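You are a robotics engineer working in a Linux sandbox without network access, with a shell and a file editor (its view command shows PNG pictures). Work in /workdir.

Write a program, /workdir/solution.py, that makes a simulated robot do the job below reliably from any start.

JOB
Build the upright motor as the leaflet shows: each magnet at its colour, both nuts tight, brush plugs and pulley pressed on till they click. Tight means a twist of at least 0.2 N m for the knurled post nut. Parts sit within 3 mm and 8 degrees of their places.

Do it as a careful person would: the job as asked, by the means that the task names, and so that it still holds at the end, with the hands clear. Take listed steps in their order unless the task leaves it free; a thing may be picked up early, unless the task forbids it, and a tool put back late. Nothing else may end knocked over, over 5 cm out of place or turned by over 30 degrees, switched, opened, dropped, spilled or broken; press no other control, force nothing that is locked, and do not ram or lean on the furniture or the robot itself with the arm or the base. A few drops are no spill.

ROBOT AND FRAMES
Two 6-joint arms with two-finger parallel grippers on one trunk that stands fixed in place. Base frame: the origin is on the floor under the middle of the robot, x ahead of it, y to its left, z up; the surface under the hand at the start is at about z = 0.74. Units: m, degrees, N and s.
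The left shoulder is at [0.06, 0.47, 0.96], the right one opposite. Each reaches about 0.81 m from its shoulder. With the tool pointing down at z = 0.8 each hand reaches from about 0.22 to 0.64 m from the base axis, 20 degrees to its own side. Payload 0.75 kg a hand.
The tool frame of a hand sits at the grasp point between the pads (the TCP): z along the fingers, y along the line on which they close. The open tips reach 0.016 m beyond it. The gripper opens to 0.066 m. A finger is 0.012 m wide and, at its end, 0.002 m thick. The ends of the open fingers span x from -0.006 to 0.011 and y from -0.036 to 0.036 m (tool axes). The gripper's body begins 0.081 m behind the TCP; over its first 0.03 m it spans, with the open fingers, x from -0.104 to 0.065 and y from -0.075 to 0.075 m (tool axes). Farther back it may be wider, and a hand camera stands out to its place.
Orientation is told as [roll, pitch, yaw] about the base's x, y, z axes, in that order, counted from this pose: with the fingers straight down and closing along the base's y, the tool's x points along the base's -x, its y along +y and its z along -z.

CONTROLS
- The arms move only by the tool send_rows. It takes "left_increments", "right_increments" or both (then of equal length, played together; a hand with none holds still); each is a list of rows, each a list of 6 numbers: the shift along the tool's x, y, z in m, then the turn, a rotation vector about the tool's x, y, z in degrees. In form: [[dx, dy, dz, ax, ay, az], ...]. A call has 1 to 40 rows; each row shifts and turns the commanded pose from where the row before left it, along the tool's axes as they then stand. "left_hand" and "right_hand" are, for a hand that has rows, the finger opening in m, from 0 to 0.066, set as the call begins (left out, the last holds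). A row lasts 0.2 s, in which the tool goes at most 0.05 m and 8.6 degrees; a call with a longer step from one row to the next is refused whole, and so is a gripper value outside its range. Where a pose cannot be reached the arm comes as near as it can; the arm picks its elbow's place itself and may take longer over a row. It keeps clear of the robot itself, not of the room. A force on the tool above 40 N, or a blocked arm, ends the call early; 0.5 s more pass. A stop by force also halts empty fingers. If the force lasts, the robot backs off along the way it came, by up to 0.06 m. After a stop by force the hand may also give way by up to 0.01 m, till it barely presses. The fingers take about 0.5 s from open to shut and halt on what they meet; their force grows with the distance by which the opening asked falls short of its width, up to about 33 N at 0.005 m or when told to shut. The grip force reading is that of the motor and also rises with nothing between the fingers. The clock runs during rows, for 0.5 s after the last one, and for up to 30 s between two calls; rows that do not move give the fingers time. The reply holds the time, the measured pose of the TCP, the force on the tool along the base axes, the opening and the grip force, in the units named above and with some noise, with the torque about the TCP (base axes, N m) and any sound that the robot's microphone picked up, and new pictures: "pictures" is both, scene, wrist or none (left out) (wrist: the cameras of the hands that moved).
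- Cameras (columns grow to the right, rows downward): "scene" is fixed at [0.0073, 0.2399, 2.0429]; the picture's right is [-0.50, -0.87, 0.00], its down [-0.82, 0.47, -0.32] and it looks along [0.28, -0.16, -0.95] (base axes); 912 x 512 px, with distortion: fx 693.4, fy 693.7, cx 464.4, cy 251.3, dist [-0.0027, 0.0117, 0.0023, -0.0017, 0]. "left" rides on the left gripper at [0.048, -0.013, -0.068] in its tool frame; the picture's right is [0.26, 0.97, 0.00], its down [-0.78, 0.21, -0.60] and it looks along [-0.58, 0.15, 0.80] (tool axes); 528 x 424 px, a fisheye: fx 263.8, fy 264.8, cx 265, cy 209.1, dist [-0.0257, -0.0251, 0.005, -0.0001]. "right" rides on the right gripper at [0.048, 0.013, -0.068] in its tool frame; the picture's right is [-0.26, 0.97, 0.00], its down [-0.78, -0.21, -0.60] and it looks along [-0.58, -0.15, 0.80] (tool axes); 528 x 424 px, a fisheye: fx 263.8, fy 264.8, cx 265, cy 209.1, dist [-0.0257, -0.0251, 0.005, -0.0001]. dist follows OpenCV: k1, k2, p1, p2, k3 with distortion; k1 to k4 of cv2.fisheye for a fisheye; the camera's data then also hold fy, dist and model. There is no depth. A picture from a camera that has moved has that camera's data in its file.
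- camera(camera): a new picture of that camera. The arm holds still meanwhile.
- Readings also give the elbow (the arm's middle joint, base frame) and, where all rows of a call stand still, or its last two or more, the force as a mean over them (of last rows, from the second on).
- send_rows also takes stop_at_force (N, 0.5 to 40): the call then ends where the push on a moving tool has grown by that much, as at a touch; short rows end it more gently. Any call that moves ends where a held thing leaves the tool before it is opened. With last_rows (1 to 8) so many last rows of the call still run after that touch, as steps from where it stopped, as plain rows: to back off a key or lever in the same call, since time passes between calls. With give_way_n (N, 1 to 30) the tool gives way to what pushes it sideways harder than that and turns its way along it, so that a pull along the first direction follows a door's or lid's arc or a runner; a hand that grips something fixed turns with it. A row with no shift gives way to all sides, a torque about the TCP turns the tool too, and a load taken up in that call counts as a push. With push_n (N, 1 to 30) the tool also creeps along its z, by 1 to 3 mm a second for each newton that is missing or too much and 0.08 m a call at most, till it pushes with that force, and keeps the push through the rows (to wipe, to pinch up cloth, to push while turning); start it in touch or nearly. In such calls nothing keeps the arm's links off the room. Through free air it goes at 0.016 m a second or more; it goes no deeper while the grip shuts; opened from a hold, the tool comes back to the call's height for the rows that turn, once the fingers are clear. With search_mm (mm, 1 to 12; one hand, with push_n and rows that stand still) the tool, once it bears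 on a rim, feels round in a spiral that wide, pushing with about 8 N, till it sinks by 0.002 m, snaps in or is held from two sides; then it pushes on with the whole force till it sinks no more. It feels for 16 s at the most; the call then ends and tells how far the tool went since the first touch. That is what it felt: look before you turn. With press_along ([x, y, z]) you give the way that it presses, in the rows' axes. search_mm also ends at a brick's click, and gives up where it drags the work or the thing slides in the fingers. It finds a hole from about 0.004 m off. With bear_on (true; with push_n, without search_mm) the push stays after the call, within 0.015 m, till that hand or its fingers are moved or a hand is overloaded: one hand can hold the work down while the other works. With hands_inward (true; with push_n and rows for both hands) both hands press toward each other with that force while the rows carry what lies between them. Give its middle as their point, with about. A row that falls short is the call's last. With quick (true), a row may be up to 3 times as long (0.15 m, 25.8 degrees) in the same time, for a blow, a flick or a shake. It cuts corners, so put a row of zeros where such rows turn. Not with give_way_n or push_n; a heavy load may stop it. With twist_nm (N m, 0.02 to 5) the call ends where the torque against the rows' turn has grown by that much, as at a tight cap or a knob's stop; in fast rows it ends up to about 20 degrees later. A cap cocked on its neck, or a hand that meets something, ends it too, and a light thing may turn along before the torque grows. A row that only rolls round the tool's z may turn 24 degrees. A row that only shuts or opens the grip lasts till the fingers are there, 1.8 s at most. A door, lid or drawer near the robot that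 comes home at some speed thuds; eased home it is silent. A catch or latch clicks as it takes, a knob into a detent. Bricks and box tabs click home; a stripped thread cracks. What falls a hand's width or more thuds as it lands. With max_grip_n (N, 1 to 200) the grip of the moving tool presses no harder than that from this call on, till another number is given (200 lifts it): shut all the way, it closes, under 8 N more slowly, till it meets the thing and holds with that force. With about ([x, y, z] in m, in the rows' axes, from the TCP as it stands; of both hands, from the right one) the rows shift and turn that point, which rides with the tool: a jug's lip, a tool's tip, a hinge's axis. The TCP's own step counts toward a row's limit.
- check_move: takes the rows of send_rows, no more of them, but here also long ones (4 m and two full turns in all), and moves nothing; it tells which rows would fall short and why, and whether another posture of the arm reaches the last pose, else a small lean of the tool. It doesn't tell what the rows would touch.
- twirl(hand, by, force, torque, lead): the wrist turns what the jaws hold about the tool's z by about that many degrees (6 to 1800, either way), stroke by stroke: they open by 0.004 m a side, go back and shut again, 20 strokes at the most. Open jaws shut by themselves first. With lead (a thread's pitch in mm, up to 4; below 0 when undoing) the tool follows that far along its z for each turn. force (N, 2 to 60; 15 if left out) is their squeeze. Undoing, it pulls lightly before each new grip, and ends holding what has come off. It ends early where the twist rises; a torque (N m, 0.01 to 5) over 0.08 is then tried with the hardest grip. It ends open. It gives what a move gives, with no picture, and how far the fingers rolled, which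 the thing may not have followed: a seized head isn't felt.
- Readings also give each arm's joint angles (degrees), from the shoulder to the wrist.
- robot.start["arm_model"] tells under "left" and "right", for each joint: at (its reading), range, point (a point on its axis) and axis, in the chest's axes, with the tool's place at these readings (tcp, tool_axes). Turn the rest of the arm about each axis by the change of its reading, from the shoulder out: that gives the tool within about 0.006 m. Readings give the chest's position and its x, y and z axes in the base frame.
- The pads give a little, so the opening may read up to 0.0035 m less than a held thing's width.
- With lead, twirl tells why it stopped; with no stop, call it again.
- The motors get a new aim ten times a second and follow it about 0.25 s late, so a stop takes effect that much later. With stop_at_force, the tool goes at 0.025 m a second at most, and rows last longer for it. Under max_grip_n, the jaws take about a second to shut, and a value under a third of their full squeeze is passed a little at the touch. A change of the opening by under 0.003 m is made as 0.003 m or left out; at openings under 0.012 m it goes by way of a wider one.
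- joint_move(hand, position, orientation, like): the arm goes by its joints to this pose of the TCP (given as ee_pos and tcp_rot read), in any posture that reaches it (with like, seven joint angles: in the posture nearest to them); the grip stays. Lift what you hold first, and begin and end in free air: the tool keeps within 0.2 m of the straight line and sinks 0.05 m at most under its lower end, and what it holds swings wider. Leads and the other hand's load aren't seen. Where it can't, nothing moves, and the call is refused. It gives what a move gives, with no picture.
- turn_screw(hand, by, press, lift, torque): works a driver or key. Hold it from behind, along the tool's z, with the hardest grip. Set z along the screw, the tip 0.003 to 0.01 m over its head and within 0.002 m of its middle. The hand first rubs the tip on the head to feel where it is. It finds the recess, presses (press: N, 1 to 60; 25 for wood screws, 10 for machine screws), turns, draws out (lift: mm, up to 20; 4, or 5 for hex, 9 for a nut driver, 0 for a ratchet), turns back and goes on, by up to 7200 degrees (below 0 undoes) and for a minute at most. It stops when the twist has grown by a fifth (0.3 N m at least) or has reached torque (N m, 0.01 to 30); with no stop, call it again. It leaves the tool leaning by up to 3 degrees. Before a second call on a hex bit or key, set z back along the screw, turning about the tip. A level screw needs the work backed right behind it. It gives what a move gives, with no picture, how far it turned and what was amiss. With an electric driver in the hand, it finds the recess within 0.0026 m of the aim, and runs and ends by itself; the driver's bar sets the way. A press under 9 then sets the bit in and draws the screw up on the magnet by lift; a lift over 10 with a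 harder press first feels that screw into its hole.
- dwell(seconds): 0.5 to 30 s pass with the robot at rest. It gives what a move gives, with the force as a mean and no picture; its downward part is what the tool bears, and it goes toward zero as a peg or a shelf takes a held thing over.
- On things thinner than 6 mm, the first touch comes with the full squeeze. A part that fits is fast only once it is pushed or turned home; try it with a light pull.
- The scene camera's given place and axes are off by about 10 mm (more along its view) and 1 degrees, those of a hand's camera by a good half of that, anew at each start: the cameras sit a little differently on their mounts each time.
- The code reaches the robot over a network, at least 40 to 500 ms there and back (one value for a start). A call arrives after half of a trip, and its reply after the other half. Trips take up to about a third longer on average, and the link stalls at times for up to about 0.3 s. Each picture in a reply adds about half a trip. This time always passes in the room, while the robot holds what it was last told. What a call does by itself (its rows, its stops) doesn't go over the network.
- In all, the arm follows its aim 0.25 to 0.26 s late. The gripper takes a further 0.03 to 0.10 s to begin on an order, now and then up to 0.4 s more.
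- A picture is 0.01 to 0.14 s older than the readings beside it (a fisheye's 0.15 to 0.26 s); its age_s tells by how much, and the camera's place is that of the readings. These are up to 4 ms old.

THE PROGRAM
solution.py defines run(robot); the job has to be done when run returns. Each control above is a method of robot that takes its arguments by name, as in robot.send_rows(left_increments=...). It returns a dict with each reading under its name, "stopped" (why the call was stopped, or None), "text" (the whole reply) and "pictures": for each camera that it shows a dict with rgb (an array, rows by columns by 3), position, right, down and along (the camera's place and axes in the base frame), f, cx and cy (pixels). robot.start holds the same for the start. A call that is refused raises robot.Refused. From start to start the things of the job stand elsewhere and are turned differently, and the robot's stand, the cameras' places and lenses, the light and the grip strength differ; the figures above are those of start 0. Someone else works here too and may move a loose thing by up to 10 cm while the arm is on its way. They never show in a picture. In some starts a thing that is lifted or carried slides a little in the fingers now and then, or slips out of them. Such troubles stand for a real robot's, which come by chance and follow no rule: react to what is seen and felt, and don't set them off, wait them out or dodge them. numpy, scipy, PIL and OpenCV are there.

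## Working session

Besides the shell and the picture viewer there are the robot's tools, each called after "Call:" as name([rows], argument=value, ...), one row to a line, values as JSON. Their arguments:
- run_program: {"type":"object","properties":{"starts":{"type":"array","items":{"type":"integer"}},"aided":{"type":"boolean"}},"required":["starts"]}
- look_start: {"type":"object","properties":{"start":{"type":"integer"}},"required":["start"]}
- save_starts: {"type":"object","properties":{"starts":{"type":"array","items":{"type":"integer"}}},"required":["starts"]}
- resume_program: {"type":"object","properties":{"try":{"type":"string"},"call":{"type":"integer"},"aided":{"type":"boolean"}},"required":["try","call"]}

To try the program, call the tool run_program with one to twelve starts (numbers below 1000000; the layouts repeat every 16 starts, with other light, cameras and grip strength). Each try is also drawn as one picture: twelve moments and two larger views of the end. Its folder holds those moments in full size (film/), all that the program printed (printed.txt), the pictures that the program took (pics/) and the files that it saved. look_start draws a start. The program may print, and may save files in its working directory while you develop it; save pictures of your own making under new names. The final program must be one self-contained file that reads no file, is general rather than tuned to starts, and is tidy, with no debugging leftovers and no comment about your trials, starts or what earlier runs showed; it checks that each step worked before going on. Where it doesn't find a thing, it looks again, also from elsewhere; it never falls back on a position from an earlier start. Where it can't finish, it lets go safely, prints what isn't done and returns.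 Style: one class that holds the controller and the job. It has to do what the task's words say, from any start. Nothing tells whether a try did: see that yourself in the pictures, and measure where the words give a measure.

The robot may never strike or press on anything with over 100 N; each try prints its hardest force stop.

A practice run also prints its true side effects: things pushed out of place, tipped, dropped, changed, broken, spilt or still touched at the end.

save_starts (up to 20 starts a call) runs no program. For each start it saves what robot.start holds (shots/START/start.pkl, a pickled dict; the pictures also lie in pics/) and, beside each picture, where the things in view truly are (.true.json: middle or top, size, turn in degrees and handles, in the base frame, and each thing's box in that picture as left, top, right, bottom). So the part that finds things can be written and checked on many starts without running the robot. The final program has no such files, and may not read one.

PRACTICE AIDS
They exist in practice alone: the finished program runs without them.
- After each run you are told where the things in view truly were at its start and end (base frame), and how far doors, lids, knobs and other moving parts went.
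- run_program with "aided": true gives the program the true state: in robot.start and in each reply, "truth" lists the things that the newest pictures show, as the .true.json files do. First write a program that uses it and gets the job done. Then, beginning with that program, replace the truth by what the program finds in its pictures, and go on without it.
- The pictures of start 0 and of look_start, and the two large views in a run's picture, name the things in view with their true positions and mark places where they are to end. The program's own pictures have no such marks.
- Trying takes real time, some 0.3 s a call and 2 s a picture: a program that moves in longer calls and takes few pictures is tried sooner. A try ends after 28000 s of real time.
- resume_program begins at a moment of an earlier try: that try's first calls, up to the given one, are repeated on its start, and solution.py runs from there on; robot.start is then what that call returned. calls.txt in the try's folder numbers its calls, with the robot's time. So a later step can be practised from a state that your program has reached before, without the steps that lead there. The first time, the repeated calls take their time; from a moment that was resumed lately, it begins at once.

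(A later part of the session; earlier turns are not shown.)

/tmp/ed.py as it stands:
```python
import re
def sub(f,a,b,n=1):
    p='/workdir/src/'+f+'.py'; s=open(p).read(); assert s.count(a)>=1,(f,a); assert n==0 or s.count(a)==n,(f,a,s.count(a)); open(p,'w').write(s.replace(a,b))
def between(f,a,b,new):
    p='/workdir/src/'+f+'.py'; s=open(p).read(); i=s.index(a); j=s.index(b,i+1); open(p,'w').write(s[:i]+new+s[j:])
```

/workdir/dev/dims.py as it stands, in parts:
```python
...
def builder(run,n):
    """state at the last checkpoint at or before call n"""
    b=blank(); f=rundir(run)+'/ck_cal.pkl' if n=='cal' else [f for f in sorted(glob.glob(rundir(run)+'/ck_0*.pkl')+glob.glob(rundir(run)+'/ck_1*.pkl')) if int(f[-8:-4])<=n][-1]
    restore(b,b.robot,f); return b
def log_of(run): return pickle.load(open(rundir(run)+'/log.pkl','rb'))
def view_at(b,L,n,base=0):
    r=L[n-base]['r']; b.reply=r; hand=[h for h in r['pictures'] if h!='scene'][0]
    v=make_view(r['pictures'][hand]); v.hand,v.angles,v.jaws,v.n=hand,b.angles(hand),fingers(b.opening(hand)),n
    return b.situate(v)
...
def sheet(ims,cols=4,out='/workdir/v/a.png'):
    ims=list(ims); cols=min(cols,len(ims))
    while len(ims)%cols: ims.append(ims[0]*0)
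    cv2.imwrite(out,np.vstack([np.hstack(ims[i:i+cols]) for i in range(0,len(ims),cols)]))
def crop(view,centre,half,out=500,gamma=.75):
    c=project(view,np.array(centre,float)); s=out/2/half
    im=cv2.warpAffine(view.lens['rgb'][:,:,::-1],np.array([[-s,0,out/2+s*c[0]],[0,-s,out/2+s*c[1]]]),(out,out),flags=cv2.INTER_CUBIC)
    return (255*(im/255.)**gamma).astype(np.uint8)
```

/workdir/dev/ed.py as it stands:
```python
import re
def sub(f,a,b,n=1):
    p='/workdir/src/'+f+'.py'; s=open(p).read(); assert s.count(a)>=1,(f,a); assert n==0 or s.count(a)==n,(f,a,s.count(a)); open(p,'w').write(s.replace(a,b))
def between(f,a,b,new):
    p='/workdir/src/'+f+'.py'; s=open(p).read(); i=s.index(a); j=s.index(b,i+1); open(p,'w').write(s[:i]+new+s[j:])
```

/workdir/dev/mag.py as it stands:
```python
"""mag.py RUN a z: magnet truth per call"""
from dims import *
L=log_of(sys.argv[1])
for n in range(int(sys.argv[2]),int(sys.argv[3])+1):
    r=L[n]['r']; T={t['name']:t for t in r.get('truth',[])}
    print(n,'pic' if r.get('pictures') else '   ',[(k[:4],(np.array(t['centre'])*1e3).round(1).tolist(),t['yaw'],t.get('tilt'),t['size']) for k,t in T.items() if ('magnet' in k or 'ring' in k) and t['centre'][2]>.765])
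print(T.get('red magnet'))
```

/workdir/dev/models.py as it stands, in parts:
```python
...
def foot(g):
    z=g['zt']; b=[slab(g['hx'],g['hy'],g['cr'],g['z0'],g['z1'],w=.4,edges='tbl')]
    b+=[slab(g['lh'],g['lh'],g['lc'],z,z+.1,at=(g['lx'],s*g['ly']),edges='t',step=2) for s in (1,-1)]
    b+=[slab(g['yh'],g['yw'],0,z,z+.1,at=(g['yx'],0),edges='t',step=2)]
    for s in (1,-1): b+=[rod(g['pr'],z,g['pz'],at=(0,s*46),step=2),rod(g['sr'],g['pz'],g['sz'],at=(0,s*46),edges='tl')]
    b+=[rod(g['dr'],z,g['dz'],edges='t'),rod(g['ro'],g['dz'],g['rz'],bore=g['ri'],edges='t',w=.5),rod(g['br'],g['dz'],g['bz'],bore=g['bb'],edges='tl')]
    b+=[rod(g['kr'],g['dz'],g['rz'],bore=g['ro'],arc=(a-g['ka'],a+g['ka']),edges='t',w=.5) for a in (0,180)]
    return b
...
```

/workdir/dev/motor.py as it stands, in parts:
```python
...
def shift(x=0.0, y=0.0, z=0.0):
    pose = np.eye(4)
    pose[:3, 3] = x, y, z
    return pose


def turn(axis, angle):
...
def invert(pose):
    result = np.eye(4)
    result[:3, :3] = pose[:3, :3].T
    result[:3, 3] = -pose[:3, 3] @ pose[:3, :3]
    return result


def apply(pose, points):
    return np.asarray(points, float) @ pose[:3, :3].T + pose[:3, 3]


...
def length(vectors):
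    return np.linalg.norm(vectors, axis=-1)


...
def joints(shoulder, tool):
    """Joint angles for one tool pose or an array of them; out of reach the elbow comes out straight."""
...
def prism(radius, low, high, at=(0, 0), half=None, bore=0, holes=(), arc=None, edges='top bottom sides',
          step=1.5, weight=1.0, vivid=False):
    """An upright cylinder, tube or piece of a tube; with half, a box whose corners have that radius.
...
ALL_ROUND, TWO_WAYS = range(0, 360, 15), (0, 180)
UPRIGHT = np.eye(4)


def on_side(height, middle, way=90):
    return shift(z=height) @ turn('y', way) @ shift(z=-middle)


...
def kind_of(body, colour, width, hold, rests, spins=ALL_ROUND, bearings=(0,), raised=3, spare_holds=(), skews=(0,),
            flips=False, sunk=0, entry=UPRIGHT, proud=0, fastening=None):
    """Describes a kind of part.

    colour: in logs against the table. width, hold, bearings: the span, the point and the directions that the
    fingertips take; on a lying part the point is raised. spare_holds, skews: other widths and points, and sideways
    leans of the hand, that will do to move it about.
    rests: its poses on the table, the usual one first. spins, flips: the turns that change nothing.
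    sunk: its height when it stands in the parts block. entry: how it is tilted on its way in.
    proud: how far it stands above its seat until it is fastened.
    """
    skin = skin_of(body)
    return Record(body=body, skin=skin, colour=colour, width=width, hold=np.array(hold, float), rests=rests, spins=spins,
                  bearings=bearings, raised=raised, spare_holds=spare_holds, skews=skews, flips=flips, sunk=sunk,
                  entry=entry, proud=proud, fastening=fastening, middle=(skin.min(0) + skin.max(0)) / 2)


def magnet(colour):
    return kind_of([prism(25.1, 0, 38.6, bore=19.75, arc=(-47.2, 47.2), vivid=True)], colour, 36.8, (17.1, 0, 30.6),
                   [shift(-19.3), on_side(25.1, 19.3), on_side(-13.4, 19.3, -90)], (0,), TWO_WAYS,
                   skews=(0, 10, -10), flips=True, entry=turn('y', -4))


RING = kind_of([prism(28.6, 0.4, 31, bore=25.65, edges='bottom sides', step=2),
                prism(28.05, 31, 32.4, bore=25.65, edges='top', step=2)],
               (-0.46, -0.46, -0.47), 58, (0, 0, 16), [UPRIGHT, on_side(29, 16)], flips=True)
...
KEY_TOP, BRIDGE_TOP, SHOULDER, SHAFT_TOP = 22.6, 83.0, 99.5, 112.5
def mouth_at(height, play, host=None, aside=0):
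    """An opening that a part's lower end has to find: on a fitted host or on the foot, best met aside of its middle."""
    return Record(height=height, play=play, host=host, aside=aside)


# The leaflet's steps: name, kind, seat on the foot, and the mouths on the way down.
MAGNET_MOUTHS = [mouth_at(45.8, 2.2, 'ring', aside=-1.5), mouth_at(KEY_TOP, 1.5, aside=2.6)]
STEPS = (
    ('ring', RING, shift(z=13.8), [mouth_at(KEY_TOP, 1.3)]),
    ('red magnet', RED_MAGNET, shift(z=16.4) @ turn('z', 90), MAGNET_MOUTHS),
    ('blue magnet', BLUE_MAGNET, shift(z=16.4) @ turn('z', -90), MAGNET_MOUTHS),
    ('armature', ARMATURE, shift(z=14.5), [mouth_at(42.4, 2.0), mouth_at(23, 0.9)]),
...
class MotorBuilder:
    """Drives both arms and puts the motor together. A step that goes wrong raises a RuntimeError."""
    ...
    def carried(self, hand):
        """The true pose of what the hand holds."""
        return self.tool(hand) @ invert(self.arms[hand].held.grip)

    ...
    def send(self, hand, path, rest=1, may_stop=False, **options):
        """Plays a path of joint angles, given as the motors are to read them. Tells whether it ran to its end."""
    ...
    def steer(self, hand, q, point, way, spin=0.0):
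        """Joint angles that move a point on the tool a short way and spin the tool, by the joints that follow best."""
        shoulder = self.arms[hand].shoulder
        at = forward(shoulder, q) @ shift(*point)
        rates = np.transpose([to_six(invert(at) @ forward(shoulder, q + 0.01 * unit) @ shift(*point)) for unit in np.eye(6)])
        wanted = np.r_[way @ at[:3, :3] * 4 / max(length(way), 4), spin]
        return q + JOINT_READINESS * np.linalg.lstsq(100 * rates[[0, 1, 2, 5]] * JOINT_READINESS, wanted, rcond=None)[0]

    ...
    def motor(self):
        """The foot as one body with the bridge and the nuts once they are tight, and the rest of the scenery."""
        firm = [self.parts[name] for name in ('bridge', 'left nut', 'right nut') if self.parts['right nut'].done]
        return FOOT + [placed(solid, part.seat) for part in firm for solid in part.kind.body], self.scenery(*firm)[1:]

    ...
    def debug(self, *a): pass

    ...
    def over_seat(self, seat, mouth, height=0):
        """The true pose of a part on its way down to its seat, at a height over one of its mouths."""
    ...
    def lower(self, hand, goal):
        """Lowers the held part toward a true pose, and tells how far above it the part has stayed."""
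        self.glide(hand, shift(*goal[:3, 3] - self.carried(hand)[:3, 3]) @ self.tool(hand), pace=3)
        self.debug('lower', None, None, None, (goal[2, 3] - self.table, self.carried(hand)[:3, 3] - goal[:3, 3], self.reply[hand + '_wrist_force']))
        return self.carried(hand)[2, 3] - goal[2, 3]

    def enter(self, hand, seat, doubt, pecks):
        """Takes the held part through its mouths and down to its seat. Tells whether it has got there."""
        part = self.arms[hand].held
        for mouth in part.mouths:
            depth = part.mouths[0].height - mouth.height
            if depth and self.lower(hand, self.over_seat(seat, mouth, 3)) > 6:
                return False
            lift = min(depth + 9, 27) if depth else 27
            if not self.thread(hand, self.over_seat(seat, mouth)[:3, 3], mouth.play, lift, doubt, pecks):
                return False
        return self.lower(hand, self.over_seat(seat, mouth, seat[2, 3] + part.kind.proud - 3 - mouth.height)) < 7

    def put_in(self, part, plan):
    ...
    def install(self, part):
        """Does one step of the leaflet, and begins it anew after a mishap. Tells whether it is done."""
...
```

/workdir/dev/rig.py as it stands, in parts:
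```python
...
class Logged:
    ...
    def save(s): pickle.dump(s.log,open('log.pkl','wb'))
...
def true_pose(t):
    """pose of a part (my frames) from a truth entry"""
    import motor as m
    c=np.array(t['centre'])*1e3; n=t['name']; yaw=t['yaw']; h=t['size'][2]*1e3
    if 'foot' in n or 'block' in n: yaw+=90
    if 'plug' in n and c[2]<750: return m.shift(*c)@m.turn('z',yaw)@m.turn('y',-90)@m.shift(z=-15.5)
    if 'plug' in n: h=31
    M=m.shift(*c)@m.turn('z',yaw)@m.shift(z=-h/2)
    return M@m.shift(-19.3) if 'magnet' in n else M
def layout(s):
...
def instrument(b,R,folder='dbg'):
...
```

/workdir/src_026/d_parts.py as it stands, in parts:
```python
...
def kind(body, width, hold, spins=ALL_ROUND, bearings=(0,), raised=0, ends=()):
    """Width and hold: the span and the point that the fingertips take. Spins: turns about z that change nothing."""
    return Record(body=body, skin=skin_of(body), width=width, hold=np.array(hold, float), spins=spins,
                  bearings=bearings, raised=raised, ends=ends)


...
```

```bash
cd /workdir && cat > /tmp/t.py <<'E'
from dims import *
ims=[]
for run,ns in (('033_start13',(59,62)),('033_start16',(58,61)),('033_start41',(60,62))):
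    L=log_of(run); b=builder(run,50)
    idx=[n for n in range(50,70) if L[n]['r'].get('pictures')]
    print(run,idx)
for run in ('033_start13','033_start16','033_start41'):
    L=log_of(run); b=builder(run,70)
    for n in [n for n in range(64,72) if L[n]['r'].get('pictures')][:1]+[11]:
        v=view_at(b,L,n); d=length(v.camera[:3,3]-b.foot[:3,3]); ims.append(crop(v,apply(b.foot,[0,0,22]),42*264/d,500,.6))
sheet(ims,3)
E
./py /tmp/t.py
```

```text
033_start13 [50, 55, 59, 62, 68]
033_start16 [50, 54, 57, 61, 67]
033_start41 [52, 55, 59, 62, 66]Traceback (most recent call last):
  File "/tmp/t.py", line 10, in <module>
    v=view_at(b,L,n); d=length(v.camera[:3,3]-b.foot[:3,3]); ims.append(crop(v,apply(b.foot,[0,0,22]),42*264/d,500,.6))
  File "/workdir/dev/dims.py", line 17, in view_at
    r=L[n-base]['r']; b.reply=r; hand=[h for h in r['pictures'] if h!='scene'][0]
                                      ~~~~~~~~~~~~~~~~~~~~~~~~~~~~~~~~~~~~~~~~^^^
IndexError: list index out of range
```

View /workdir/v/a.png

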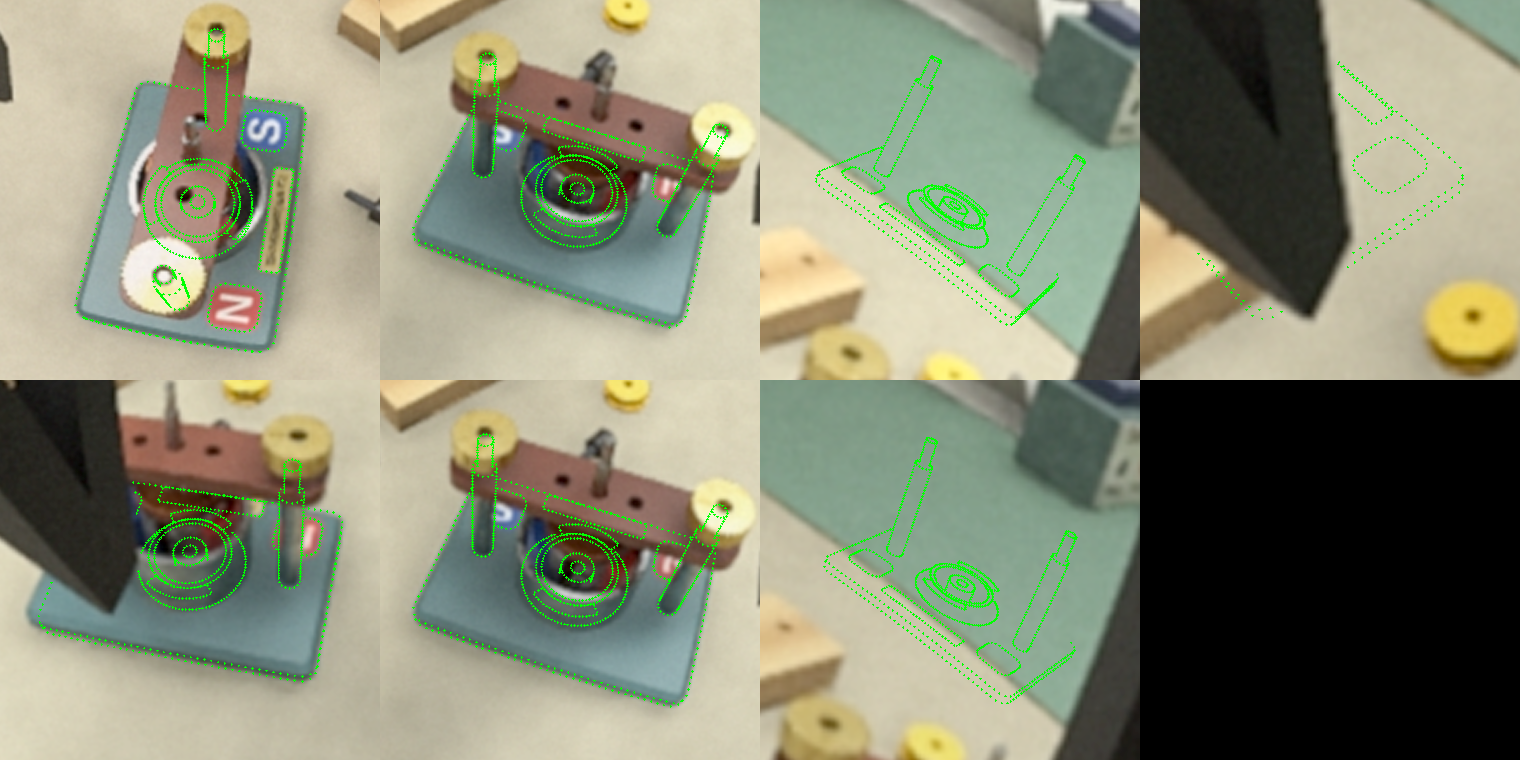

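```bash
cd /workdir && cat > /tmp/e6.py <<'E'
from ed import *
between('d_parts','def magnet(','RING = ','''def magnet(colour):
    """A magnet's origin lies between its lower tips. It goes in with its lower end first along the ring's wall."""
    return kind_of([prism(25.1, 0, 38.6, at=(-MAGNET_CHORD, 0), bore=19.75, arc=(-47.2, 47.2), vivid=True)], colour, 36.8,
                   (3.7, 0, 31), [shift(-5.9), on_side(11.7, 19.3), on_side(0, 19.3, -90)], (0,), TWO_WAYS,
                   skews=(0, 10, -10), flips=True, entry=turn('y', -13), drift=5)


''')
sub('d_parts','''UPRIGHT = np.eye(4)
''','''UPRIGHT = np.eye(4)
MAGNET_CHORD = 13.4
''')
sub('d_parts','entry=UPRIGHT, proud=0,','entry=UPRIGHT, drift=0, proud=0,')
sub('d_parts','entry=entry, proud','entry=entry, drift=drift, proud')
sub('d_parts','''    proud: how far''','''    drift: how far it is led past its seat, along its x, so that a wall guides it. proud: how far''')
sub('d_parts','''MAGNET_MOUTHS = [mouth_at(45.8, 2.2, 'ring', aside=-1.5), mouth_at(KEY_TOP, 1.5, aside=2.6)]
''','''MAGNET_MOUTHS = [mouth_at(45.8, 2.2, 'ring', aside=-2)]
''')
sub('d_parts',"shift(z=16.4) @ turn('z', 90), MAG","turn('z', 90) @ shift(MAGNET_CHORD, 0, 16.4), MAG")
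sub('d_parts',"shift(z=16.4) @ turn('z', -90), MAG","turn('z', -90) @ shift(MAGNET_CHORD, 0, 16.4), MAG")
sub('g_handling','''    def enter(self''','''    def slide(self, hand, goal):
        """Steers the held part's lower end down a slant to a true point, and tells how far above that it has stayed."""
        arm, start = self.arms[hand], self.carried(hand)[:3, 3]
        for aim in np.linspace(start, goal, 9)[1:]:
            q = joints(arm.shoulder, shift(z=(goal[2] - start[2]) / 8) @ arm.command)
            way = 0.8 * (aim - self.carried(hand)[:3, 3]) * [1, 1, 0]
            self.send(hand, [self.steer(hand, q, invert(arm.held.grip)[:3, 3], way)])
            self.debug('slide', None, None, None, (aim[2] - self.table, self.carried(hand)[:3, 3] - aim, self.reply[hand + '_wrist_force']))
        return self.carried(hand)[2, 3] - goal[2]

    def enter(self''')
sub('g_handling','''        return self.lower(hand, self.over_seat(seat, mouth, seat[2, 3] + part.kind.proud - 3 - mouth.height)) < 7
''','''        if part.kind.drift:
            return self.slide(hand, apply(self.foot @ seat, [part.kind.drift, 0, -1])) < 3.8
        return self.lower(hand, self.over_seat(seat, mouth, seat[2, 3] + part.kind.proud - 3 - mouth.height)) < 7
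''')
E
./py /tmp/e6.py; sed -i 's/M@m.shift(-19.3)/M@m.shift(-5.9)/' dev/rig.py; ./build; ./py dev/fake.py 13 2>&1 | tail -3; cat > dev/upto.py <<'E'
import sys, traceback
sys.path.insert(0, '/workdir/dev')
from rig import Logged, instrument
import motor
LAST='blue magnet'

def run(robot):
    R = Logged(robot)
    try:
        b = motor.MotorBuilder(R)
        instrument(b, R)
        for name,*_ in motor.STEPS:
            ok=b.install(b.parts[name]); b.debug('DONE', None, None, None, name) if ok else None
            if not ok or name==LAST: break
        print('time', R.log[-1]['r']['time_s'], 'calls', len(R.log))
    except Exception:
        traceback.print_exc(file=sys.stdout)
    finally:
        R.save()
E
cp dev/upto.py solution.py; (./py dev/plans.py 0 1 2 3 4 5 6 7 > /tmp/p1.txt 2>&1 &) ; ./py dev/plans.py 8 9 10 11 12 13 14 15 > /tmp/p2.txt 2>&1; sleep 6; cat /tmp/p1.txt /tmp/p2.txt | cut -d' ' -f1-4
```

```text
The motor is built.
time 1047.400000000002 calls 429
calls 428 time 1047 /tmp/tmpc7rnl3i5
0 l0/0 l10/2 l10/2
1 l20/2 l0/13>l30/8 l15/7
2 l5/0 l5/3 l10/2
3 l5/0 l30/7 l5/3
4 l5/0 l10/3 l10/2
5 l5/0 l15/3 l5/3
6 l5/0 l10/5 l5/3
7 r0/0 r5/5 r10/7
8 l15/1 l0/7>r10/2 r20/4
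9 r15/1 l10/8>r10/2 r10/3
10 l20/1 l15/3 l5/4
11 l25/3 l15/3 l5/4
12 l20/2 l0/9>r0/3 r15/3
13 l5/0 l15/3 l5/3
14 r15/1 l0/7>r10/2 r15/2
15 l5/0 l15/3 l5/3
```

Call:
run_program(starts=[13,8,16,27,17,3], aided=true)

```text
start 13: the program ran to its end; ended at 346 s after 133 calls; force stops 0; side effects: none; picture: runs/034_start13/film.png
truly, at the start (base frame, m): steel yoke ring middle [0.481, 0.305, 0.756], turned 70.0 degrees; red magnet middle [0.411, 0.301, 0.759], turned -25.0 degrees; blue magnet middle [0.383, 0.246, 0.759], turned 140.0 degrees; copper armature middle [0.442, 0.219, 0.789], turned 11.0 degrees; white thrust collar middle [0.434, 0.006, 0.744], turned -47.0 degrees; brown bearing bridge middle [0.636, 0.235, 0.744], turned -106.0 degrees; knurled post nut middle [0.408, 0.079, 0.746], turned -29.0 degrees; knurled post nut middle [0.426, -0.046, 0.746], turned -65.0 degrees; black brush plug middle [0.492, 0.002, 0.746], turned -137.0 degrees; black brush plug middle [0.662, -0.088, 0.746], turned -25.0 degrees; yellow drive pulley middle [0.506, -0.063, 0.746], turned -150.0 degrees; motor foot middle [0.5, 0.11, 0.786], turned -90.0 degrees; blue mailer right inner wall middle [0.477, 0.436, 0.741], turned to 0.0 degrees (shut 90.0, open 0.0); blue mailer right wall top middle [0.477, 0.47, 0.741], turned to 0.0 degrees (shut 90.0, open 0.0); blue mailer right outer wall middle [0.477, 0.505, 0.741], turned to 0.0 degrees (shut 90.0, open 0.0); blue mailer right front ear middle [0.385, 0.513, 0.741], turned to -0.0 degrees (shut 90.0, open 0.0)
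truly, at the end (base frame, m): steel yoke ring middle [0.499, 0.11, 0.77], turned 24.0 degrees; red magnet middle [0.499, 0.129, 0.776], turned 90.0 degrees; blue magnet middle [0.499, 0.091, 0.776], turned -87.0 degrees; copper armature middle [0.442, 0.219, 0.789], turned 11.0 degrees; white thrust collar middle [0.434, 0.006, 0.744], turned -47.0 degrees; brown bearing bridge middle [0.636, 0.235, 0.744], turned -106.0 degrees; knurled post nut middle [0.408, 0.079, 0.746], turned -29.0 degrees; knurled post nut middle [0.426, -0.046, 0.746], turned -65.0 degrees; black brush plug middle [0.492, 0.002, 0.746], turned -137.0 degrees; black brush plug middle [0.662, -0.088, 0.746], turned -25.0 degrees; yellow drive pulley middle [0.506, -0.063, 0.746], turned -150.0 degrees; motor foot middle [0.499, 0.11, 0.786], turned -90.0 degrees; drilled parts block middle [0.635, 0.01, 0.751], turned -90.0 degrees; leaflet middle [0.831, 0.127, 0.873], turned -91.0 degrees; blue mailer right inner wall middle [0.477, 0.436, 0.741], turned to 0.0 degrees (shut 90.0, open 0.0); blue mailer right wall top middle [0.477, 0.47, 0.741], turned to 0.0 degrees (shut 90.0, open 0.0)
truly, parts that move: blue mailer right inner wall turns from 90 (shut) to 0 (open) degrees: 0 at the start, 0 to 0 on the way, 0 at the end; blue mailer right wall top turns from 90 (shut) to 0 (open) degrees: 0 at the start, 0 to 0 on the way, 0 at the end; blue mailer right outer wall turns from 90 (shut) to 0 (open) degrees: 0 at the start, 0 to 0 on the way, 0 at the end; blue mailer right front ear turns from 90 (shut) to 0 (open) degrees: -0 at the start, -0 to -0 on the way, -0 at the end; blue mailer front wall turns from 90 (shut) to 0 (open) degrees: 0 at the start, 0 to 0 on the way, 0 at the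 end; blue mailer right back ear turns from 90 (shut) to 0 (open) degrees: 0 at the start, 0 to 0 on the way, 0 at the end; blue mailer right lid wing turns from 90 (shut) to 0 (open) degrees: 0 at the start, 0 to 0 on the way, 0 at the end
time 345.5 calls 134

start 8: the program ran to its end; ended at 414 s after 151 calls; force stops 0; side effects: none; picture: runs/034_start8/film.png
truly, at the start (base frame, m): steel yoke ring middle [0.409, 0.143, 0.756], turned -75.0 degrees; red magnet middle [0.318, 0.187, 0.759], turned 162.0 degrees; blue magnet middle [0.29, 0.12, 0.759], turned -140.0 degrees; copper armature middle [0.326, -0.274, 0.789], turned -118.0 degrees; white thrust collar middle [0.319, -0.211, 0.744], turned 79.0 degrees; brown bearing bridge middle [0.534, 0.1, 0.744], turned -73.0 degrees; knurled post nut middle [0.273, -0.207, 0.746], turned -55.0 degrees; knurled post nut middle [0.255, -0.136, 0.746], turned -110.0 degrees; black brush plug middle [0.46, 0.052, 0.746], turned 172.0 degrees; black brush plug middle [0.451, -0.183, 0.746], turned 53.0 degrees; yellow drive pulley middle [0.384, -0.23, 0.746], turned -81.0 degrees; motor foot middle [0.4, -0.04, 0.786], turned -90.0 degrees; blue mailer right inner wall middle [0.377, 0.286, 0.741], turned to 0.0 degrees (shut 90.0, open 0.0); blue mailer right wall top middle [0.377, 0.32, 0.741], turned to 0.0 degrees (shut 90.0, open 0.0); blue mailer right outer wall middle [0.377, 0.355, 0.741], turned to 0.0 degrees (shut 90.0, open 0.0); drilled parts block middle [0.535, -0.14, 0.751], turned -90.0 degrees
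truly, at the end (base frame, m): steel yoke ring middle [0.4, -0.041, 0.77], turned -138.0 degrees; red magnet middle [0.401, -0.021, 0.776], turned 88.0 degrees; blue magnet middle [0.4, -0.06, 0.776], turned -91.0 degrees; copper armature middle [0.326, -0.274, 0.789], turned -118.0 degrees; white thrust collar middle [0.319, -0.211, 0.744], turned 79.0 degrees; brown bearing bridge middle [0.534, 0.1, 0.744], turned -73.0 degrees; knurled post nut middle [0.273, -0.207, 0.746], turned -55.0 degrees; knurled post nut middle [0.255, -0.136, 0.746], turned -110.0 degrees; black brush plug middle [0.46, 0.052, 0.746], turned 172.0 degrees; black brush plug middle [0.451, -0.183, 0.746], turned 53.0 degrees; yellow drive pulley middle [0.384, -0.23, 0.746], turned -81.0 degrees; motor foot middle [0.4, -0.04, 0.786], turned -90.0 degrees; drilled parts block middle [0.535, -0.14, 0.751], turned -90.0 degrees; blue mailer right front ear middle [0.285, 0.363, 0.741], turned to -0.0 degrees (shut 90.0, open 0.0); blue mailer front wall middle [0.284, 0.495, 0.741], turned to 0.0 degrees (shut 90.0, open 0.0); blue mailer right outer wall middle [0.377, 0.355, 0.741], turned to 0.0 degrees (shut 90.0, open 0.0)
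truly, parts that move: blue mailer right inner wall turns from 90 (shut) to 0 (open) degrees: 0 at the start, 0 to 0 on the way, 0 at the end; blue mailer right wall top turns from 90 (shut) to 0 (open) degrees: 0 at the start, 0 to 0 on the way, 0 at the end; blue mailer right outer wall turns from 90 (shut) to 0 (open) degrees: 0 at the start, 0 to 0 on the way, 0 at the end; blue mailer right front ear turns from 90 (shut) to 0 (open) degrees: -0 at the start, -0 to -0 on the way, -0 at the end; blue mailer front wall turns from 90 (shut) to 0 (open) degrees: 0 at the start, 0 to 0 on the way, 0 at the end; blue mailer right back ear turns from 90 (shut) to 0 (open) degrees: 0 at the start, 0 to 0 on the way, 0 at the end; blue mailer right lid wing turns from 90 (shut) to 0 (open) degrees: 0 at the start, 0 to 0 on the way, 0 at the end
time 413.9 calls 152

start 16: the program ran to its end; ended at 331 s after 124 calls; force stops 0; side effects: none; picture: runs/034_start16/film.png
truly, at the start (base frame, m): steel yoke ring middle [0.431, 0.235, 0.756], turned 164.0 degrees; red magnet middle [0.285, 0.132, 0.759], turned 174.0 degrees; blue magnet middle [0.29, 0.217, 0.759], turned -110.0 degrees; copper armature middle [0.4, -0.154, 0.789], turned 65.0 degrees; white thrust collar middle [0.383, -0.101, 0.744], turned -161.0 degrees; brown bearing bridge middle [0.582, 0.254, 0.744], turned -86.0 degrees; knurled post nut middle [0.24, -0.024, 0.746], turned -50.0 degrees; knurled post nut middle [0.289, -0.122, 0.746], turned 43.0 degrees; black brush plug middle [0.552, 0.074, 0.746], turned 16.0 degrees; black brush plug middle [0.405, -0.055, 0.746], turned 123.0 degrees; yellow drive pulley middle [0.454, -0.107, 0.746], turned -49.0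 degrees; motor foot middle [0.4, 0.06, 0.786], turned -90.0 degrees; drilled parts block middle [0.535, -0.04, 0.751], turned -90.0 degrees; blue mailer right inner wall middle [0.377, 0.386, 0.741], turned to 0.0 degrees (shut 90.0, open 0.0); blue mailer right wall top middle [0.377, 0.42, 0.741], turned to 0.0 degrees (shut 90.0, open 0.0); blue mailer right outer wall middle [0.377, 0.455, 0.741], turned to 0.0 degrees (shut 90.0, open 0.0)
truly, at the end (base frame, m): steel yoke ring middle [0.399, 0.06, 0.77], turned 135.0 degrees; red magnet middle [0.4, 0.079, 0.776], turned 90.0 degrees; blue magnet middle [0.401, 0.04, 0.776], turned -88.0 degrees; copper armature middle [0.4, -0.154, 0.789], turned 65.0 degrees; white thrust collar middle [0.383, -0.101, 0.744], turned -161.0 degrees; brown bearing bridge middle [0.582, 0.254, 0.744], turned -86.0 degrees; knurled post nut middle [0.24, -0.024, 0.746], turned -50.0 degrees; knurled post nut middle [0.289, -0.122, 0.746], turned 43.0 degrees; black brush plug middle [0.552, 0.074, 0.746], turned 16.0 degrees; black brush plug middle [0.405, -0.055, 0.746], turned 123.0 degrees; yellow drive pulley middle [0.454, -0.107, 0.746], turned -49.0 degrees; motor foot middle [0.4, 0.06, 0.786], turned -90.0 degrees; drilled parts block middle [0.535, -0.04, 0.751], turned -90.0 degrees; blue mailer right inner wall middle [0.377, 0.386, 0.741], turned to 0.0 degrees (shut 90.0, open 0.0); leaflet middle [0.753, 0.083, 0.873], turned -84.0 degrees; yellow panel plug middle [0.54, -0.502, 0.746], turned -90.0 degrees
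truly, parts that move: blue mailer right inner wall turns from 90 (shut) to 0 (open) degrees: 0 at the start, 0 to 0 on the way, 0 at the end; blue mailer right wall top turns from 90 (shut) to 0 (open) degrees: 0 at the start, 0 to 0 on the way, 0 at the end; blue mailer right outer wall turns from 90 (shut) to 0 (open) degrees: 0 at the start, 0 to 0 on the way, 0 at the end; blue mailer right front ear turns from 90 (shut) to 0 (open) degrees: -0 at the start, -0 to -0 on the way, -0 at the end; blue mailer right back ear turns from 90 (shut) to 0 (open) degrees: 0 at the start, 0 to 0 on the way, 0 at the end; blue mailer right lid wing turns from 90 (shut) to 0 (open) degrees: 0 at the start, 0 to 0 on the way, 0 at the end
time 330.9 calls 125

start 27: the program ran to its end; ended at 378 s after 148 calls; force stops 0; side effects: none; picture: runs/034_start27/film.png
truly, at the start (base frame, m): steel yoke ring middle [0.603, 0.085, 0.756], turned 129.0 degrees; red magnet middle [0.378, 0.295, 0.759], turned -155.0 degrees; blue magnet middle [0.307, 0.132, 0.759], turned 86.0 degrees; copper armature middle [0.345, -0.036, 0.789], turned 137.0 degrees; white thrust collar middle [0.321, 0.205, 0.744], turned 12.0 degrees; brown bearing bridge middle [0.417, 0.231, 0.744], turned -164.0 degrees; knurled post nut middle [0.364, 0.12, 0.746], turned 50.0 degrees; knurled post nut middle [0.31, -0.127, 0.746], turned 152.0 degrees; black brush plug middle [0.488, -0.074, 0.746], turned -166.0 degrees; black brush plug middle [0.438, -0.15, 0.746], turned 13.0 degrees; yellow drive pulley middle [0.365, -0.041, 0.746], turned 64.0 degrees; motor foot middle [0.45, 0.06, 0.786], turned -90.0 degrees; drilled parts block middle [0.585, -0.04, 0.751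], turned -90.0 degrees; blue mailer right inner wall middle [0.427, 0.386, 0.741], turned to 0.0 degrees (shut 90.0, open 0.0); blue mailer right wall top middle [0.427, 0.42, 0.741], turned to 0.0 degrees (shut 90.0, open 0.0); blue mailer right front ear middle [0.335, 0.463, 0.741], turned to -0.0 degrees (shut 90.0, open 0.0)
truly, at the end (base frame, m): steel yoke ring middle [0.449, 0.06, 0.77], turned 86.0 degrees; red magnet middle [0.45, 0.079, 0.776], turned 89.0 degrees; blue magnet middle [0.452, 0.041, 0.776], turned -85.0 degrees; copper armature middle [0.345, -0.036, 0.789], turned 137.0 degrees; white thrust collar middle [0.321, 0.205, 0.744], turned 12.0 degrees; brown bearing bridge middle [0.417, 0.231, 0.744], turned -164.0 degrees; knurled post nut middle [0.364, 0.12, 0.746], turned 50.0 degrees; knurled post nut middle [0.31, -0.127, 0.746], turned 152.0 degrees; black brush plug middle [0.488, -0.074, 0.746], turned -166.0 degrees; black brush plug middle [0.438, -0.15, 0.746], turned 13.0 degrees; yellow drive pulley middle [0.365, -0.041, 0.746], turned 64.0 degrees; motor foot middle [0.45, 0.06, 0.786], turned -90.0 degrees; blue mailer right inner wall middle [0.427, 0.386, 0.741], turned to 0.0 degrees (shut 90.0, open 0.0); blue mailer right wall top middle [0.427, 0.42, 0.741], turned to 0.0 degrees (shut 90.0, open 0.0); drilled parts block middle [0.585, -0.04, 0.751], turned -90.0 degrees; blue mailer right outer wall middle [0.427, 0.455, 0.741], turned to 0.0 degrees (shut 90.0, open 0.0)
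truly, parts that move: blue mailer right inner wall turns from 90 (shut) to 0 (open) degrees: 0 at the start, 0 to 0 on the way, 0 at the end; blue mailer right wall top turns from 90 (shut) to 0 (open) degrees: 0 at the start, 0 to 0 on the way, 0 at the end; blue mailer right front ear turns from 90 (shut) to 0 (open) degrees: -0 at the start, -0 to -0 on the way, -0 at the end; blue mailer right outer wall turns from 90 (shut) to 0 (open) degrees: 0 at the start, 0 to 0 on the way, 0 at the end; blue mailer front wall turns from 90 (shut) to 0 (open) degrees: 0 at the start, 0 to 0 on the way, 0 at the end; blue mailer right back ear turns from 90 (shut) to 0 (open) degrees: 0 at the start, 0 to 0 on the way, 0 at the end; blue mailer right lid wing turns from 90 (shut) to 0 (open) degrees: 0 at the start, 0 to 0 on the way, 0 at the end
time 377.9 calls 149

start 17: the program ran to its end; ended at 417 s after 152 calls; force stops 0; side effects: none; picture: runs/034_start17/film.png
truly, at the start (base frame, m): steel yoke ring middle [0.58, 0.232, 0.756], turned 121.0 degrees; red magnet middle [0.427, 0.123, 0.759], turned -6.0 degrees; blue magnet middle [0.359, 0.124, 0.759], turned -163.0 degrees; copper armature middle [0.626, 0.103, 0.789], turned 138.0 degrees; white thrust collar middle [0.402, -0.092, 0.744], turned 176.0 degrees; brown bearing bridge middle [0.342, 0.006, 0.744], turned -86.0 degrees; knurled post nut middle [0.345, -0.098, 0.746], turned 29.0 degrees; knurled post nut middle [0.385, -0.148, 0.746], turned -160.0 degrees; black brush plug middle [0.605, -0.185, 0.746], turned -48.0 degrees; black brush plug middle [0.459, -0.092, 0.746], turned 155.0 degrees; yellow drive pulley middle [0.556, -0.091, 0.746], turned -134.0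 degrees; motor foot middle [0.5, 0.01, 0.786], turned -90.0 degrees; blue mailer right inner wall middle [0.477, 0.336, 0.741], turned to 0.0 degrees (shut 90.0, open 0.0); blue mailer right wall top middle [0.477, 0.37, 0.741], turned to 0.0 degrees (shut 90.0, open 0.0); drilled parts block middle [0.635, -0.09, 0.751], turned -90.0 degrees; blue mailer right front ear middle [0.385, 0.413, 0.741], turned to -0.0 degrees (shut 90.0, open 0.0)
truly, at the end (base frame, m): steel yoke ring middle [0.5, 0.009, 0.77], turned 90.0 degrees; red magnet middle [0.5, 0.029, 0.776], turned 91.0 degrees; blue magnet middle [0.501, -0.01, 0.776], turned -86.0 degrees; copper armature middle [0.626, 0.103, 0.789], turned 138.0 degrees; white thrust collar middle [0.402, -0.092, 0.744], turned 176.0 degrees; brown bearing bridge middle [0.342, 0.006, 0.744], turned -86.0 degrees; knurled post nut middle [0.345, -0.098, 0.746], turned 29.0 degrees; knurled post nut middle [0.385, -0.148, 0.746], turned -160.0 degrees; black brush plug middle [0.605, -0.185, 0.746], turned -48.0 degrees; black brush plug middle [0.459, -0.092, 0.746], turned 155.0 degrees; yellow drive pulley middle [0.556, -0.091, 0.746], turned -134.0 degrees; motor foot middle [0.5, 0.01, 0.786], turned -90.0 degrees; drilled parts block middle [0.635, -0.09, 0.751], turned -90.0 degrees; blue mailer right inner wall middle [0.477, 0.336, 0.741], turned to 0.0 degrees (shut 90.0, open 0.0); leaflet middle [0.85, 0.003, 0.873], turned -83.0 degrees; blue mailer right wall top middle [0.477, 0.37, 0.741], turned to 0.0 degrees (shut 90.0, open 0.0)
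truly, parts that move: blue mailer right inner wall turns from 90 (shut) to 0 (open) degrees: 0 at the start, 0 to 0 on the way, 0 at the end; blue mailer right wall top turns from 90 (shut) to 0 (open) degrees: 0 at the start, 0 to 0 on the way, 0 at the end; blue mailer right front ear turns from 90 (shut) to 0 (open) degrees: -0 at the start, -0 to -0 on the way, -0 at the end; blue mailer front wall turns from 90 (shut) to 0 (open) degrees: 0 at the start, 0 to 0 on the way, 0 at the end; blue mailer right outer wall turns from 90 (shut) to 0 (open) degrees: 0 at the start, 0 to 0 on the way, 0 at the end; blue mailer right back ear turns from 90 (shut) to 0 (open) degrees: 0 at the start, 0 to 0 on the way, 0 at the end; blue mailer right lid wing turns from 90 (shut) to 0 (open) degrees: 0 at the start, 0 to 0 on the way, 0 at the end
time 416.5 calls 153

start 3: the program ran to its end; ended at 376 s after 133 calls; force stops 0; side effects: none; picture: runs/034_start3/film.png
truly, at the start (base frame, m): steel yoke ring middle [0.33, 0.095, 0.756], turned 106.0 degrees; red magnet middle [0.369, 0.251, 0.759], turned -68.0 degrees; blue magnet middle [0.432, 0.161, 0.759], turned -71.0 degrees; copper armature middle [0.427, 0.267, 0.789], turned -91.0 degrees; white thrust collar middle [0.32, 0.011, 0.744], turned -51.0 degrees; brown bearing bridge middle [0.568, 0.235, 0.744], turned -121.0 degrees; knurled post nut middle [0.388, -0.074, 0.746], turned 125.0 degrees; knurled post nut middle [0.337, -0.056, 0.746], turned -14.0 degrees; black brush plug middle [0.512, -0.05, 0.746], turned 151.0 degrees; black brush plug middle [0.47, -0.067, 0.746], turned -77.0 degrees; yellow drive pulley middle [0.339, -0.154, 0.746], turned -6.0 degrees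; motor foot middle [0.45, 0.06, 0.786], turned -90.0 degrees; drilled parts block middle [0.552, -0.028, 0.751], turned -82.0 degrees
truly, at the end (base frame, m): steel yoke ring middle [0.45, 0.06, 0.77], turned 105.0 degrees; red magnet middle [0.45, 0.079, 0.776], turned 89.0 degrees; blue magnet middle [0.45, 0.04, 0.776], turned -88.0 degrees; copper armature middle [0.427, 0.267, 0.789], turned -91.0 degrees; white thrust collar middle [0.32, 0.011, 0.744], turned -51.0 degrees; brown bearing bridge middle [0.568, 0.235, 0.744], turned -121.0 degrees; knurled post nut middle [0.388, -0.074, 0.746], turned 125.0 degrees; knurled post nut middle [0.337, -0.056, 0.746], turned -14.0 degrees; black brush plug middle [0.512, -0.05, 0.746], turned 151.0 degrees; black brush plug middle [0.47, -0.067, 0.746], turned -77.0 degrees; yellow drive pulley middle [0.339, -0.154, 0.746], turned -6.0 degrees; motor foot middle [0.45, 0.06, 0.786], turned -90.0 degrees; drilled parts block middle [0.552, -0.028, 0.751], turned -82.0 degrees; blue mailer right inner wall middle [0.427, 0.386, 0.741], turned to 0.0 degrees (shut 90.0, open 0.0); blue mailer right wall top middle [0.427, 0.42, 0.741], turned to 0.0 degrees (shut 90.0, open 0.0); blue mailer right outer wall middle [0.427, 0.455, 0.741], turned to 0.0 degrees (shut 90.0, open 0.0)
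truly, parts that move: blue mailer right front ear turns from 90 (shut) to 0 (open) degrees: -0 at the start, -0 to -0 on the way, -0 at the end; blue mailer right inner wall turns from 90 (shut) to 0 (open) degrees: 0 at the start, 0 to 0 on the way, 0 at the end; blue mailer right wall top turns from 90 (shut) to 0 (open) degrees: 0 at the start, 0 to 0 on the way, 0 at the end; blue mailer right outer wall turns from 90 (shut) to 0 (open) degrees: 0 at the start, 0 to 0 on the way, 0 at the end; blue mailer front wall turns from 90 (shut) to 0 (open) degrees: 0 at the start, 0 to 0 on the way, 0 at the end; blue mailer right back ear turns from 90 (shut) to 0 (open) degrees: 0 at the start, 0 to 0 on the way, 0 at the end; blue mailer right lid wing turns from 90 (shut) to 0 (open) degrees: 0 at the start, 0 to 0 on the way, 0 at the end
time 375.8 calls 134
```

```bash
cd /workdir; cat > dev/mag2.py <<'E'
"""mag2.py RUNS: magnet tilt and ring offset over each slide"""
from dims import *
for d in sorted(glob.glob(f'/workdir/runs/{sys.argv[1]}*/debug.txt')):
    run=d.split('/')[-2]; L=log_of(run); lines=[l for l in open(d) if ' slide ' in l[:12]]
    for k in range(0,len(lines),8):
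        ns=[int(l.split()[0]) for l in lines[k:k+8]]; T=[{t['name']:t for t in L[n]['r']['truth']} for n in [ns[0]-1]+ns+[ns[-1]+1,ns[-1]+2]]
        name=max([n for n in T[0] if 'magnet' in n],key=lambda n:T[0][n]['centre'][2])
        print(run,ns[0],name[:3],'tilt',[t[name]['tilt'] for t in T],'z',[round(t[name]['centre'][2]*1e3-759.3) for t in T[-5:]],'ring y',[round(t['steel yoke ring']['centre'][1]*1e3) for t in (T[0],T[4],T[8])],' '.join(lines[k+7].split()[3:]))
E
./py dev/mag2.py 034; grep -c "peck" runs/034*/debug.txt
```

```text
034_start13 91 red tilt [13, 13, 13, 13, 13, 14, 14, 14, 12, 0, 0] z [24, 21, 18, 17, 17] ring y [110, 110, 111] [-0.58 -2.19 1.15] [-4.9, 2.9, 2.3]
034_start13 123 blu tilt [13, 13, 13, 13, 13, 13, 13, 13, 10, 0, 0] z [19, 18, 18, 17, 17] ring y [110, 110, 110] [0.39 0.24 0.57] [-0.1, 1.6, 6.7]
034_start16 86 red tilt [13, 13, 13, 13, 13, 13, 13, 13, 11, 0, 0] z [24, 22, 19, 17, 17] ring y [59, 61, 61] [-0.13 -1.79 1.14] [-0.4, -0.3, 1.8]
034_start16 114 blu tilt [13, 13, 13, 14, 14, 14, 14, 14, 12, 0, 0] z [23, 20, 18, 17, 17] ring y [61, 60, 59] [1.13 2.12 0.9 ] [-0.8, 3.6, 7.1]
034_start17 114 red tilt [13, 13, 13, 13, 14, 14, 14, 14, 12, 0, 0] z [23, 21, 19, 17, 17] ring y [10, 10, 11] [-0.27 -2. 1.38] [-6.9, 3.4, 2.5]
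034_start17 142 blu tilt [13, 13, 13, 13, 14, 14, 14, 13, 9, 0, 0] z [20, 18, 18, 17, 17] ring y [11, 10, 9] [ 1.29 -0.05 0.63] [-1.6, 3.5, 3.8]
034_start27 87 red tilt [7, 8, 8, 8, 8, 8, 8, 9, 11, 3, 3] z [18, 18, 18, 63, 53] ring y [60, 60, 60] [-0.24 -4.1 4.79] [-5.1, 4.3, 6.3]
034_start27 105 red tilt [12, 12, 12, 12, 12, 10, 10, 8, 8, 0, 0] z [25, 22, 20, 17, 17] ring y [60, 60, 60] [-0.13 -0.42 0.73] [-3.6, 2.3, 2.0]
034_start27 134 blu tilt [12, 12, 13, 13, 13, 14, 13, 13, 13, 0, 0] z [23, 19, 19, 17, 17] ring y [60, 60, 59] [1.06 2.2 1.02] [-2.2, 4.3, 7.5]
034_start3 92 red tilt [13, 13, 14, 14, 14, 14, 14, 14, 11, 0, 0] z [24, 23, 18, 17, 17] ring y [60, 61, 61] [ 0.03 -1.52 0.85] [-3.7, 2.2, 1.9]
034_start3 120 blu tilt [13, 13, 13, 13, 14, 14, 13, 11, 11, 0, 0] z [24, 20, 18, 17, 17] ring y [60, 60, 59] [0.59 1.39 0.41] [-4.9, 7.3, 5.9]
034_start8 111 red tilt [13, 13, 13, 14, 14, 14, 14, 10, 10, 0, 0] z [22, 18, 18, 17, 17] ring y [-41, -40, -40] [ 1.14 -1.22 1.84] [-3.5, -5.1, 6.8]
034_start8 141 blu tilt [12, 12, 13, 13, 13, 13, 13, 12, 12, 0, 0] z [22, 19, 18, 17, 17] ring y [-40, -40, -41] [0.24 1.96 1.16] [-0.5, -0.5, 5.0]
runs/034_start13/debug.txt:4
runs/034_start16/debug.txt:3
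runs/034_start17/debug.txt:3
runs/034_start27/debug.txt:4
runs/034_start3/debug.txt:3
runs/034_start8/debug.txt:3
```

```bash
cd /workdir && W=170 dev/g 034_start27 68 100 'held|shut|grasp|peck|dry'; echo; grep -n "MISHAP" runs/033_start41/debug.txt runs/033_start8/debug.txt | cut -c1-120 | head -6; W=170 dev/g 033_start8 128 175 'held|set down|spotted|MISH|rest' | head -20; ./py dev/mag.py 033_start8 135 150 | cut -c1-50 | head -0
```

```text
75 at grasp [-0.55 -0.34 -0.37 0.06 0.03 -0.06]
76 shut 35.5 33.4
78 held sup 0.68 n 112 [-0.28 0.1 0.05 0.07 -0.01 0.18] loose [-0.11 0.29 1.56] slide -0.0
82 held sup 0.55 n 110 [-1.89 0.02 -0.01 0.12 0.01 -0.15] loose [-1.96 -0.01 -1.06] slide 0.0
84 held sup 0.54 n 110 [-0.01 0.05 -0.01 0.14 0.01 -0.23] loose [-0.14 -0. -0.67] slide 0.0
85 dry [-0.64 -0.34 7.06]
86 peck 45.48 [0. 0.] [0.27 -1.05 -4.69] [1.0, -0.1, 2.0] 35.5
97 held sup 0.77 n 104 [3.62 -0.08 5.2 -1.62 -9.79 -1.68] loose [3.18 -0.3 2.64] slide -5.55

runs/033_start41/debug.txt:149:163 MISHAP the blue magnet has turned between the fingers
runs/033_start41/debug.txt:298:337 MISHAP the bridge cannot be made out between the fingers
runs/033_start8/debug.txt:153:170 MISHAP the blue magnet has turned between the fingers
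runs/033_start8/debug.txt:164:182 MISHAP the blue magnet is not where it was
runs/033_start8/debug.txt:222:239 MISHAP the blue magnet is nowhere to be seen
runs/033_start8/debug.txt:278:286 MISHAP the blue magnet is nowhere to be seen
128 held sup 0.57 n 115 [-0.26 -0.07 0.04 -0.08 -0.01 -0.53] loose [-0.36 -0.44 2.44] slide 0.0
133 held sup 0.64 n 115 [-0.1 -0.06 0.03 -0.06 -0. -0.22] loose [-0.22 -0.43 1.31] slide 0.0
136 held sup 0.70 n 107 [0.03 -0.04 0.02 -0.06 -0. -0.06] loose [-0.1 -0.49 1.09] slide -0.0
147 held sup 0.88 n 111 [-0.81 -0.03 0.02 1.19 -8.54 0.24] loose [-0.75 -0.12 -0.7] slide 0.0
151 held sup 0.92 n 109 [-0.02 0.13 0.01 0.89 -0.33 0.63] loose [0.03 0.11 -0.62] slide 0.0
163 held sup 0.79 n 100 [-1.07 -0.25 0.01 1.72 -10.92 2.14] loose [-1.02 -0.49 0.02] slide 0.0
167 held sup 0.85 n 99 [0.09 0.48 0.01 1.37 -0.6 2.03] loose [0.1 0.42 -0.85] slide 0.0
170 held sup 0.85 n 100 [-0.05 0.16 0.01 0.53 -0.2 0.57] loose [-0.01 -0.02 -0.22] slide 0.0
170 MISHAP the blue magnet has turned between the fingers
172 held sup 0.90 n 99 [0.11 -0.05 0.02 -0.25 -0.04 -0.39] loose [0.23 -0.59 1.43] slide -0.0
```

```bash
cd /workdir && cat > dev/tr.py <<'E'
"""tr.py RUN NAME a z: a thing's truth, call by call (only changes)"""
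from dims import *
L=log_of(sys.argv[1]); last=None
for n in range(int(sys.argv[3]),min(int(sys.argv[4])+1,len(L))):
    r=L[n]['r']; now=[((np.array(t['centre'])*1e3).round().astype(int).tolist(),t['yaw'],t.get('tilt')) for t in r.get('truth',[]) if sys.argv[2] in t['name'] and 'panel' not in t['name'] and 'centre' in t]
    if now!=last: print(n,*now,'w %.1f %.1f'%(r['left_gripper_width']*1e3,r['right_gripper_width']*1e3),r.get('heard') or '')
    last=now
E
./py dev/tr.py 034_start27 'red mag' 75 86; echo; ./py dev/tr.py 033_start8 'blue mag' 170 184; W=170 dev/g 033_start8 172 240 'set down|unsett|spotted.*blue|rest'; ./show 034_start27 0078_held 0082_held 0084_held 0097_held
```

```text
75 ([378, 295, 759], -155.0, 0) w 63.2 65.9 
76 ([378, 295, 760], -155.0, 0) w 35.5 65.9 
77 ([372, 299, 780], -155.0, 1) w 35.5 65.9 
79 ([447, 142, 899], 130.0, 9) w 35.5 65.9 
80 ([455, 72, 824], 92.0, 8) w 35.5 65.9 
81 ([452, 72, 816], 91.0, 7) w 35.5 65.9 
82 ([451, 72, 816], 91.0, 7) w 35.5 65.9 
83 ([449, 74, 807], 91.0, 8) w 35.5 65.9 
85 ([449, 73, 808], 91.0, 8) w 35.5 65.9 
86 ([450, 72, 796], 91.0, 7) w 35.5 65.9 

170 ([400, -56, 811], -90.0, 4) w 65.9 35.3 
171 ([277, 73, 788], -138.0, 0) w 65.9 35.3 
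172 ([277, 73, 788], -138.0, 1) w 65.9 35.3 
173 ([282, 85, 779], -137.0, 1) w 65.9 35.3 
174 ([278, 88, 770], -138.0, 1) w 65.9 35.3 
175 ([276, 85, 771], -138.0, 1) w 65.9 35.3 
176 ([276, 86, 771], -138.0, 1) w 65.9 35.3 
177 ([276, 87, 771], -138.0, 1) w 65.9 35.3 
178 ([260, 81, 746], -49.0, 90) w 65.9 63.4 
176 unsettled [33.47 -11.69 -4.88 0.11 0.21 -0.01]
177 set down [31.7 15.41 12.67 0.12 -0.1 0.01]
182 rest sup 0.20 n 104 blue magnet [10.54 -8.88 0. -0. 0. 13.8]
192 spotted sup 0.29 n 89 blue magnet 0.08 [-219.43 221.26 19.84] 0.0
192 spotted sup 0.58 n 344 blue magnet 0.34 [-139.62 120.81 6.47] 90.0
239 spotted sup 0.23 n 136 blue magnet -0.11 [-152.28 -273.59 19.33] 0.0
239 spotted sup 0.53 n 445 blue magnet 0.34 [-138.86 118.59 5.19] 90.0
```

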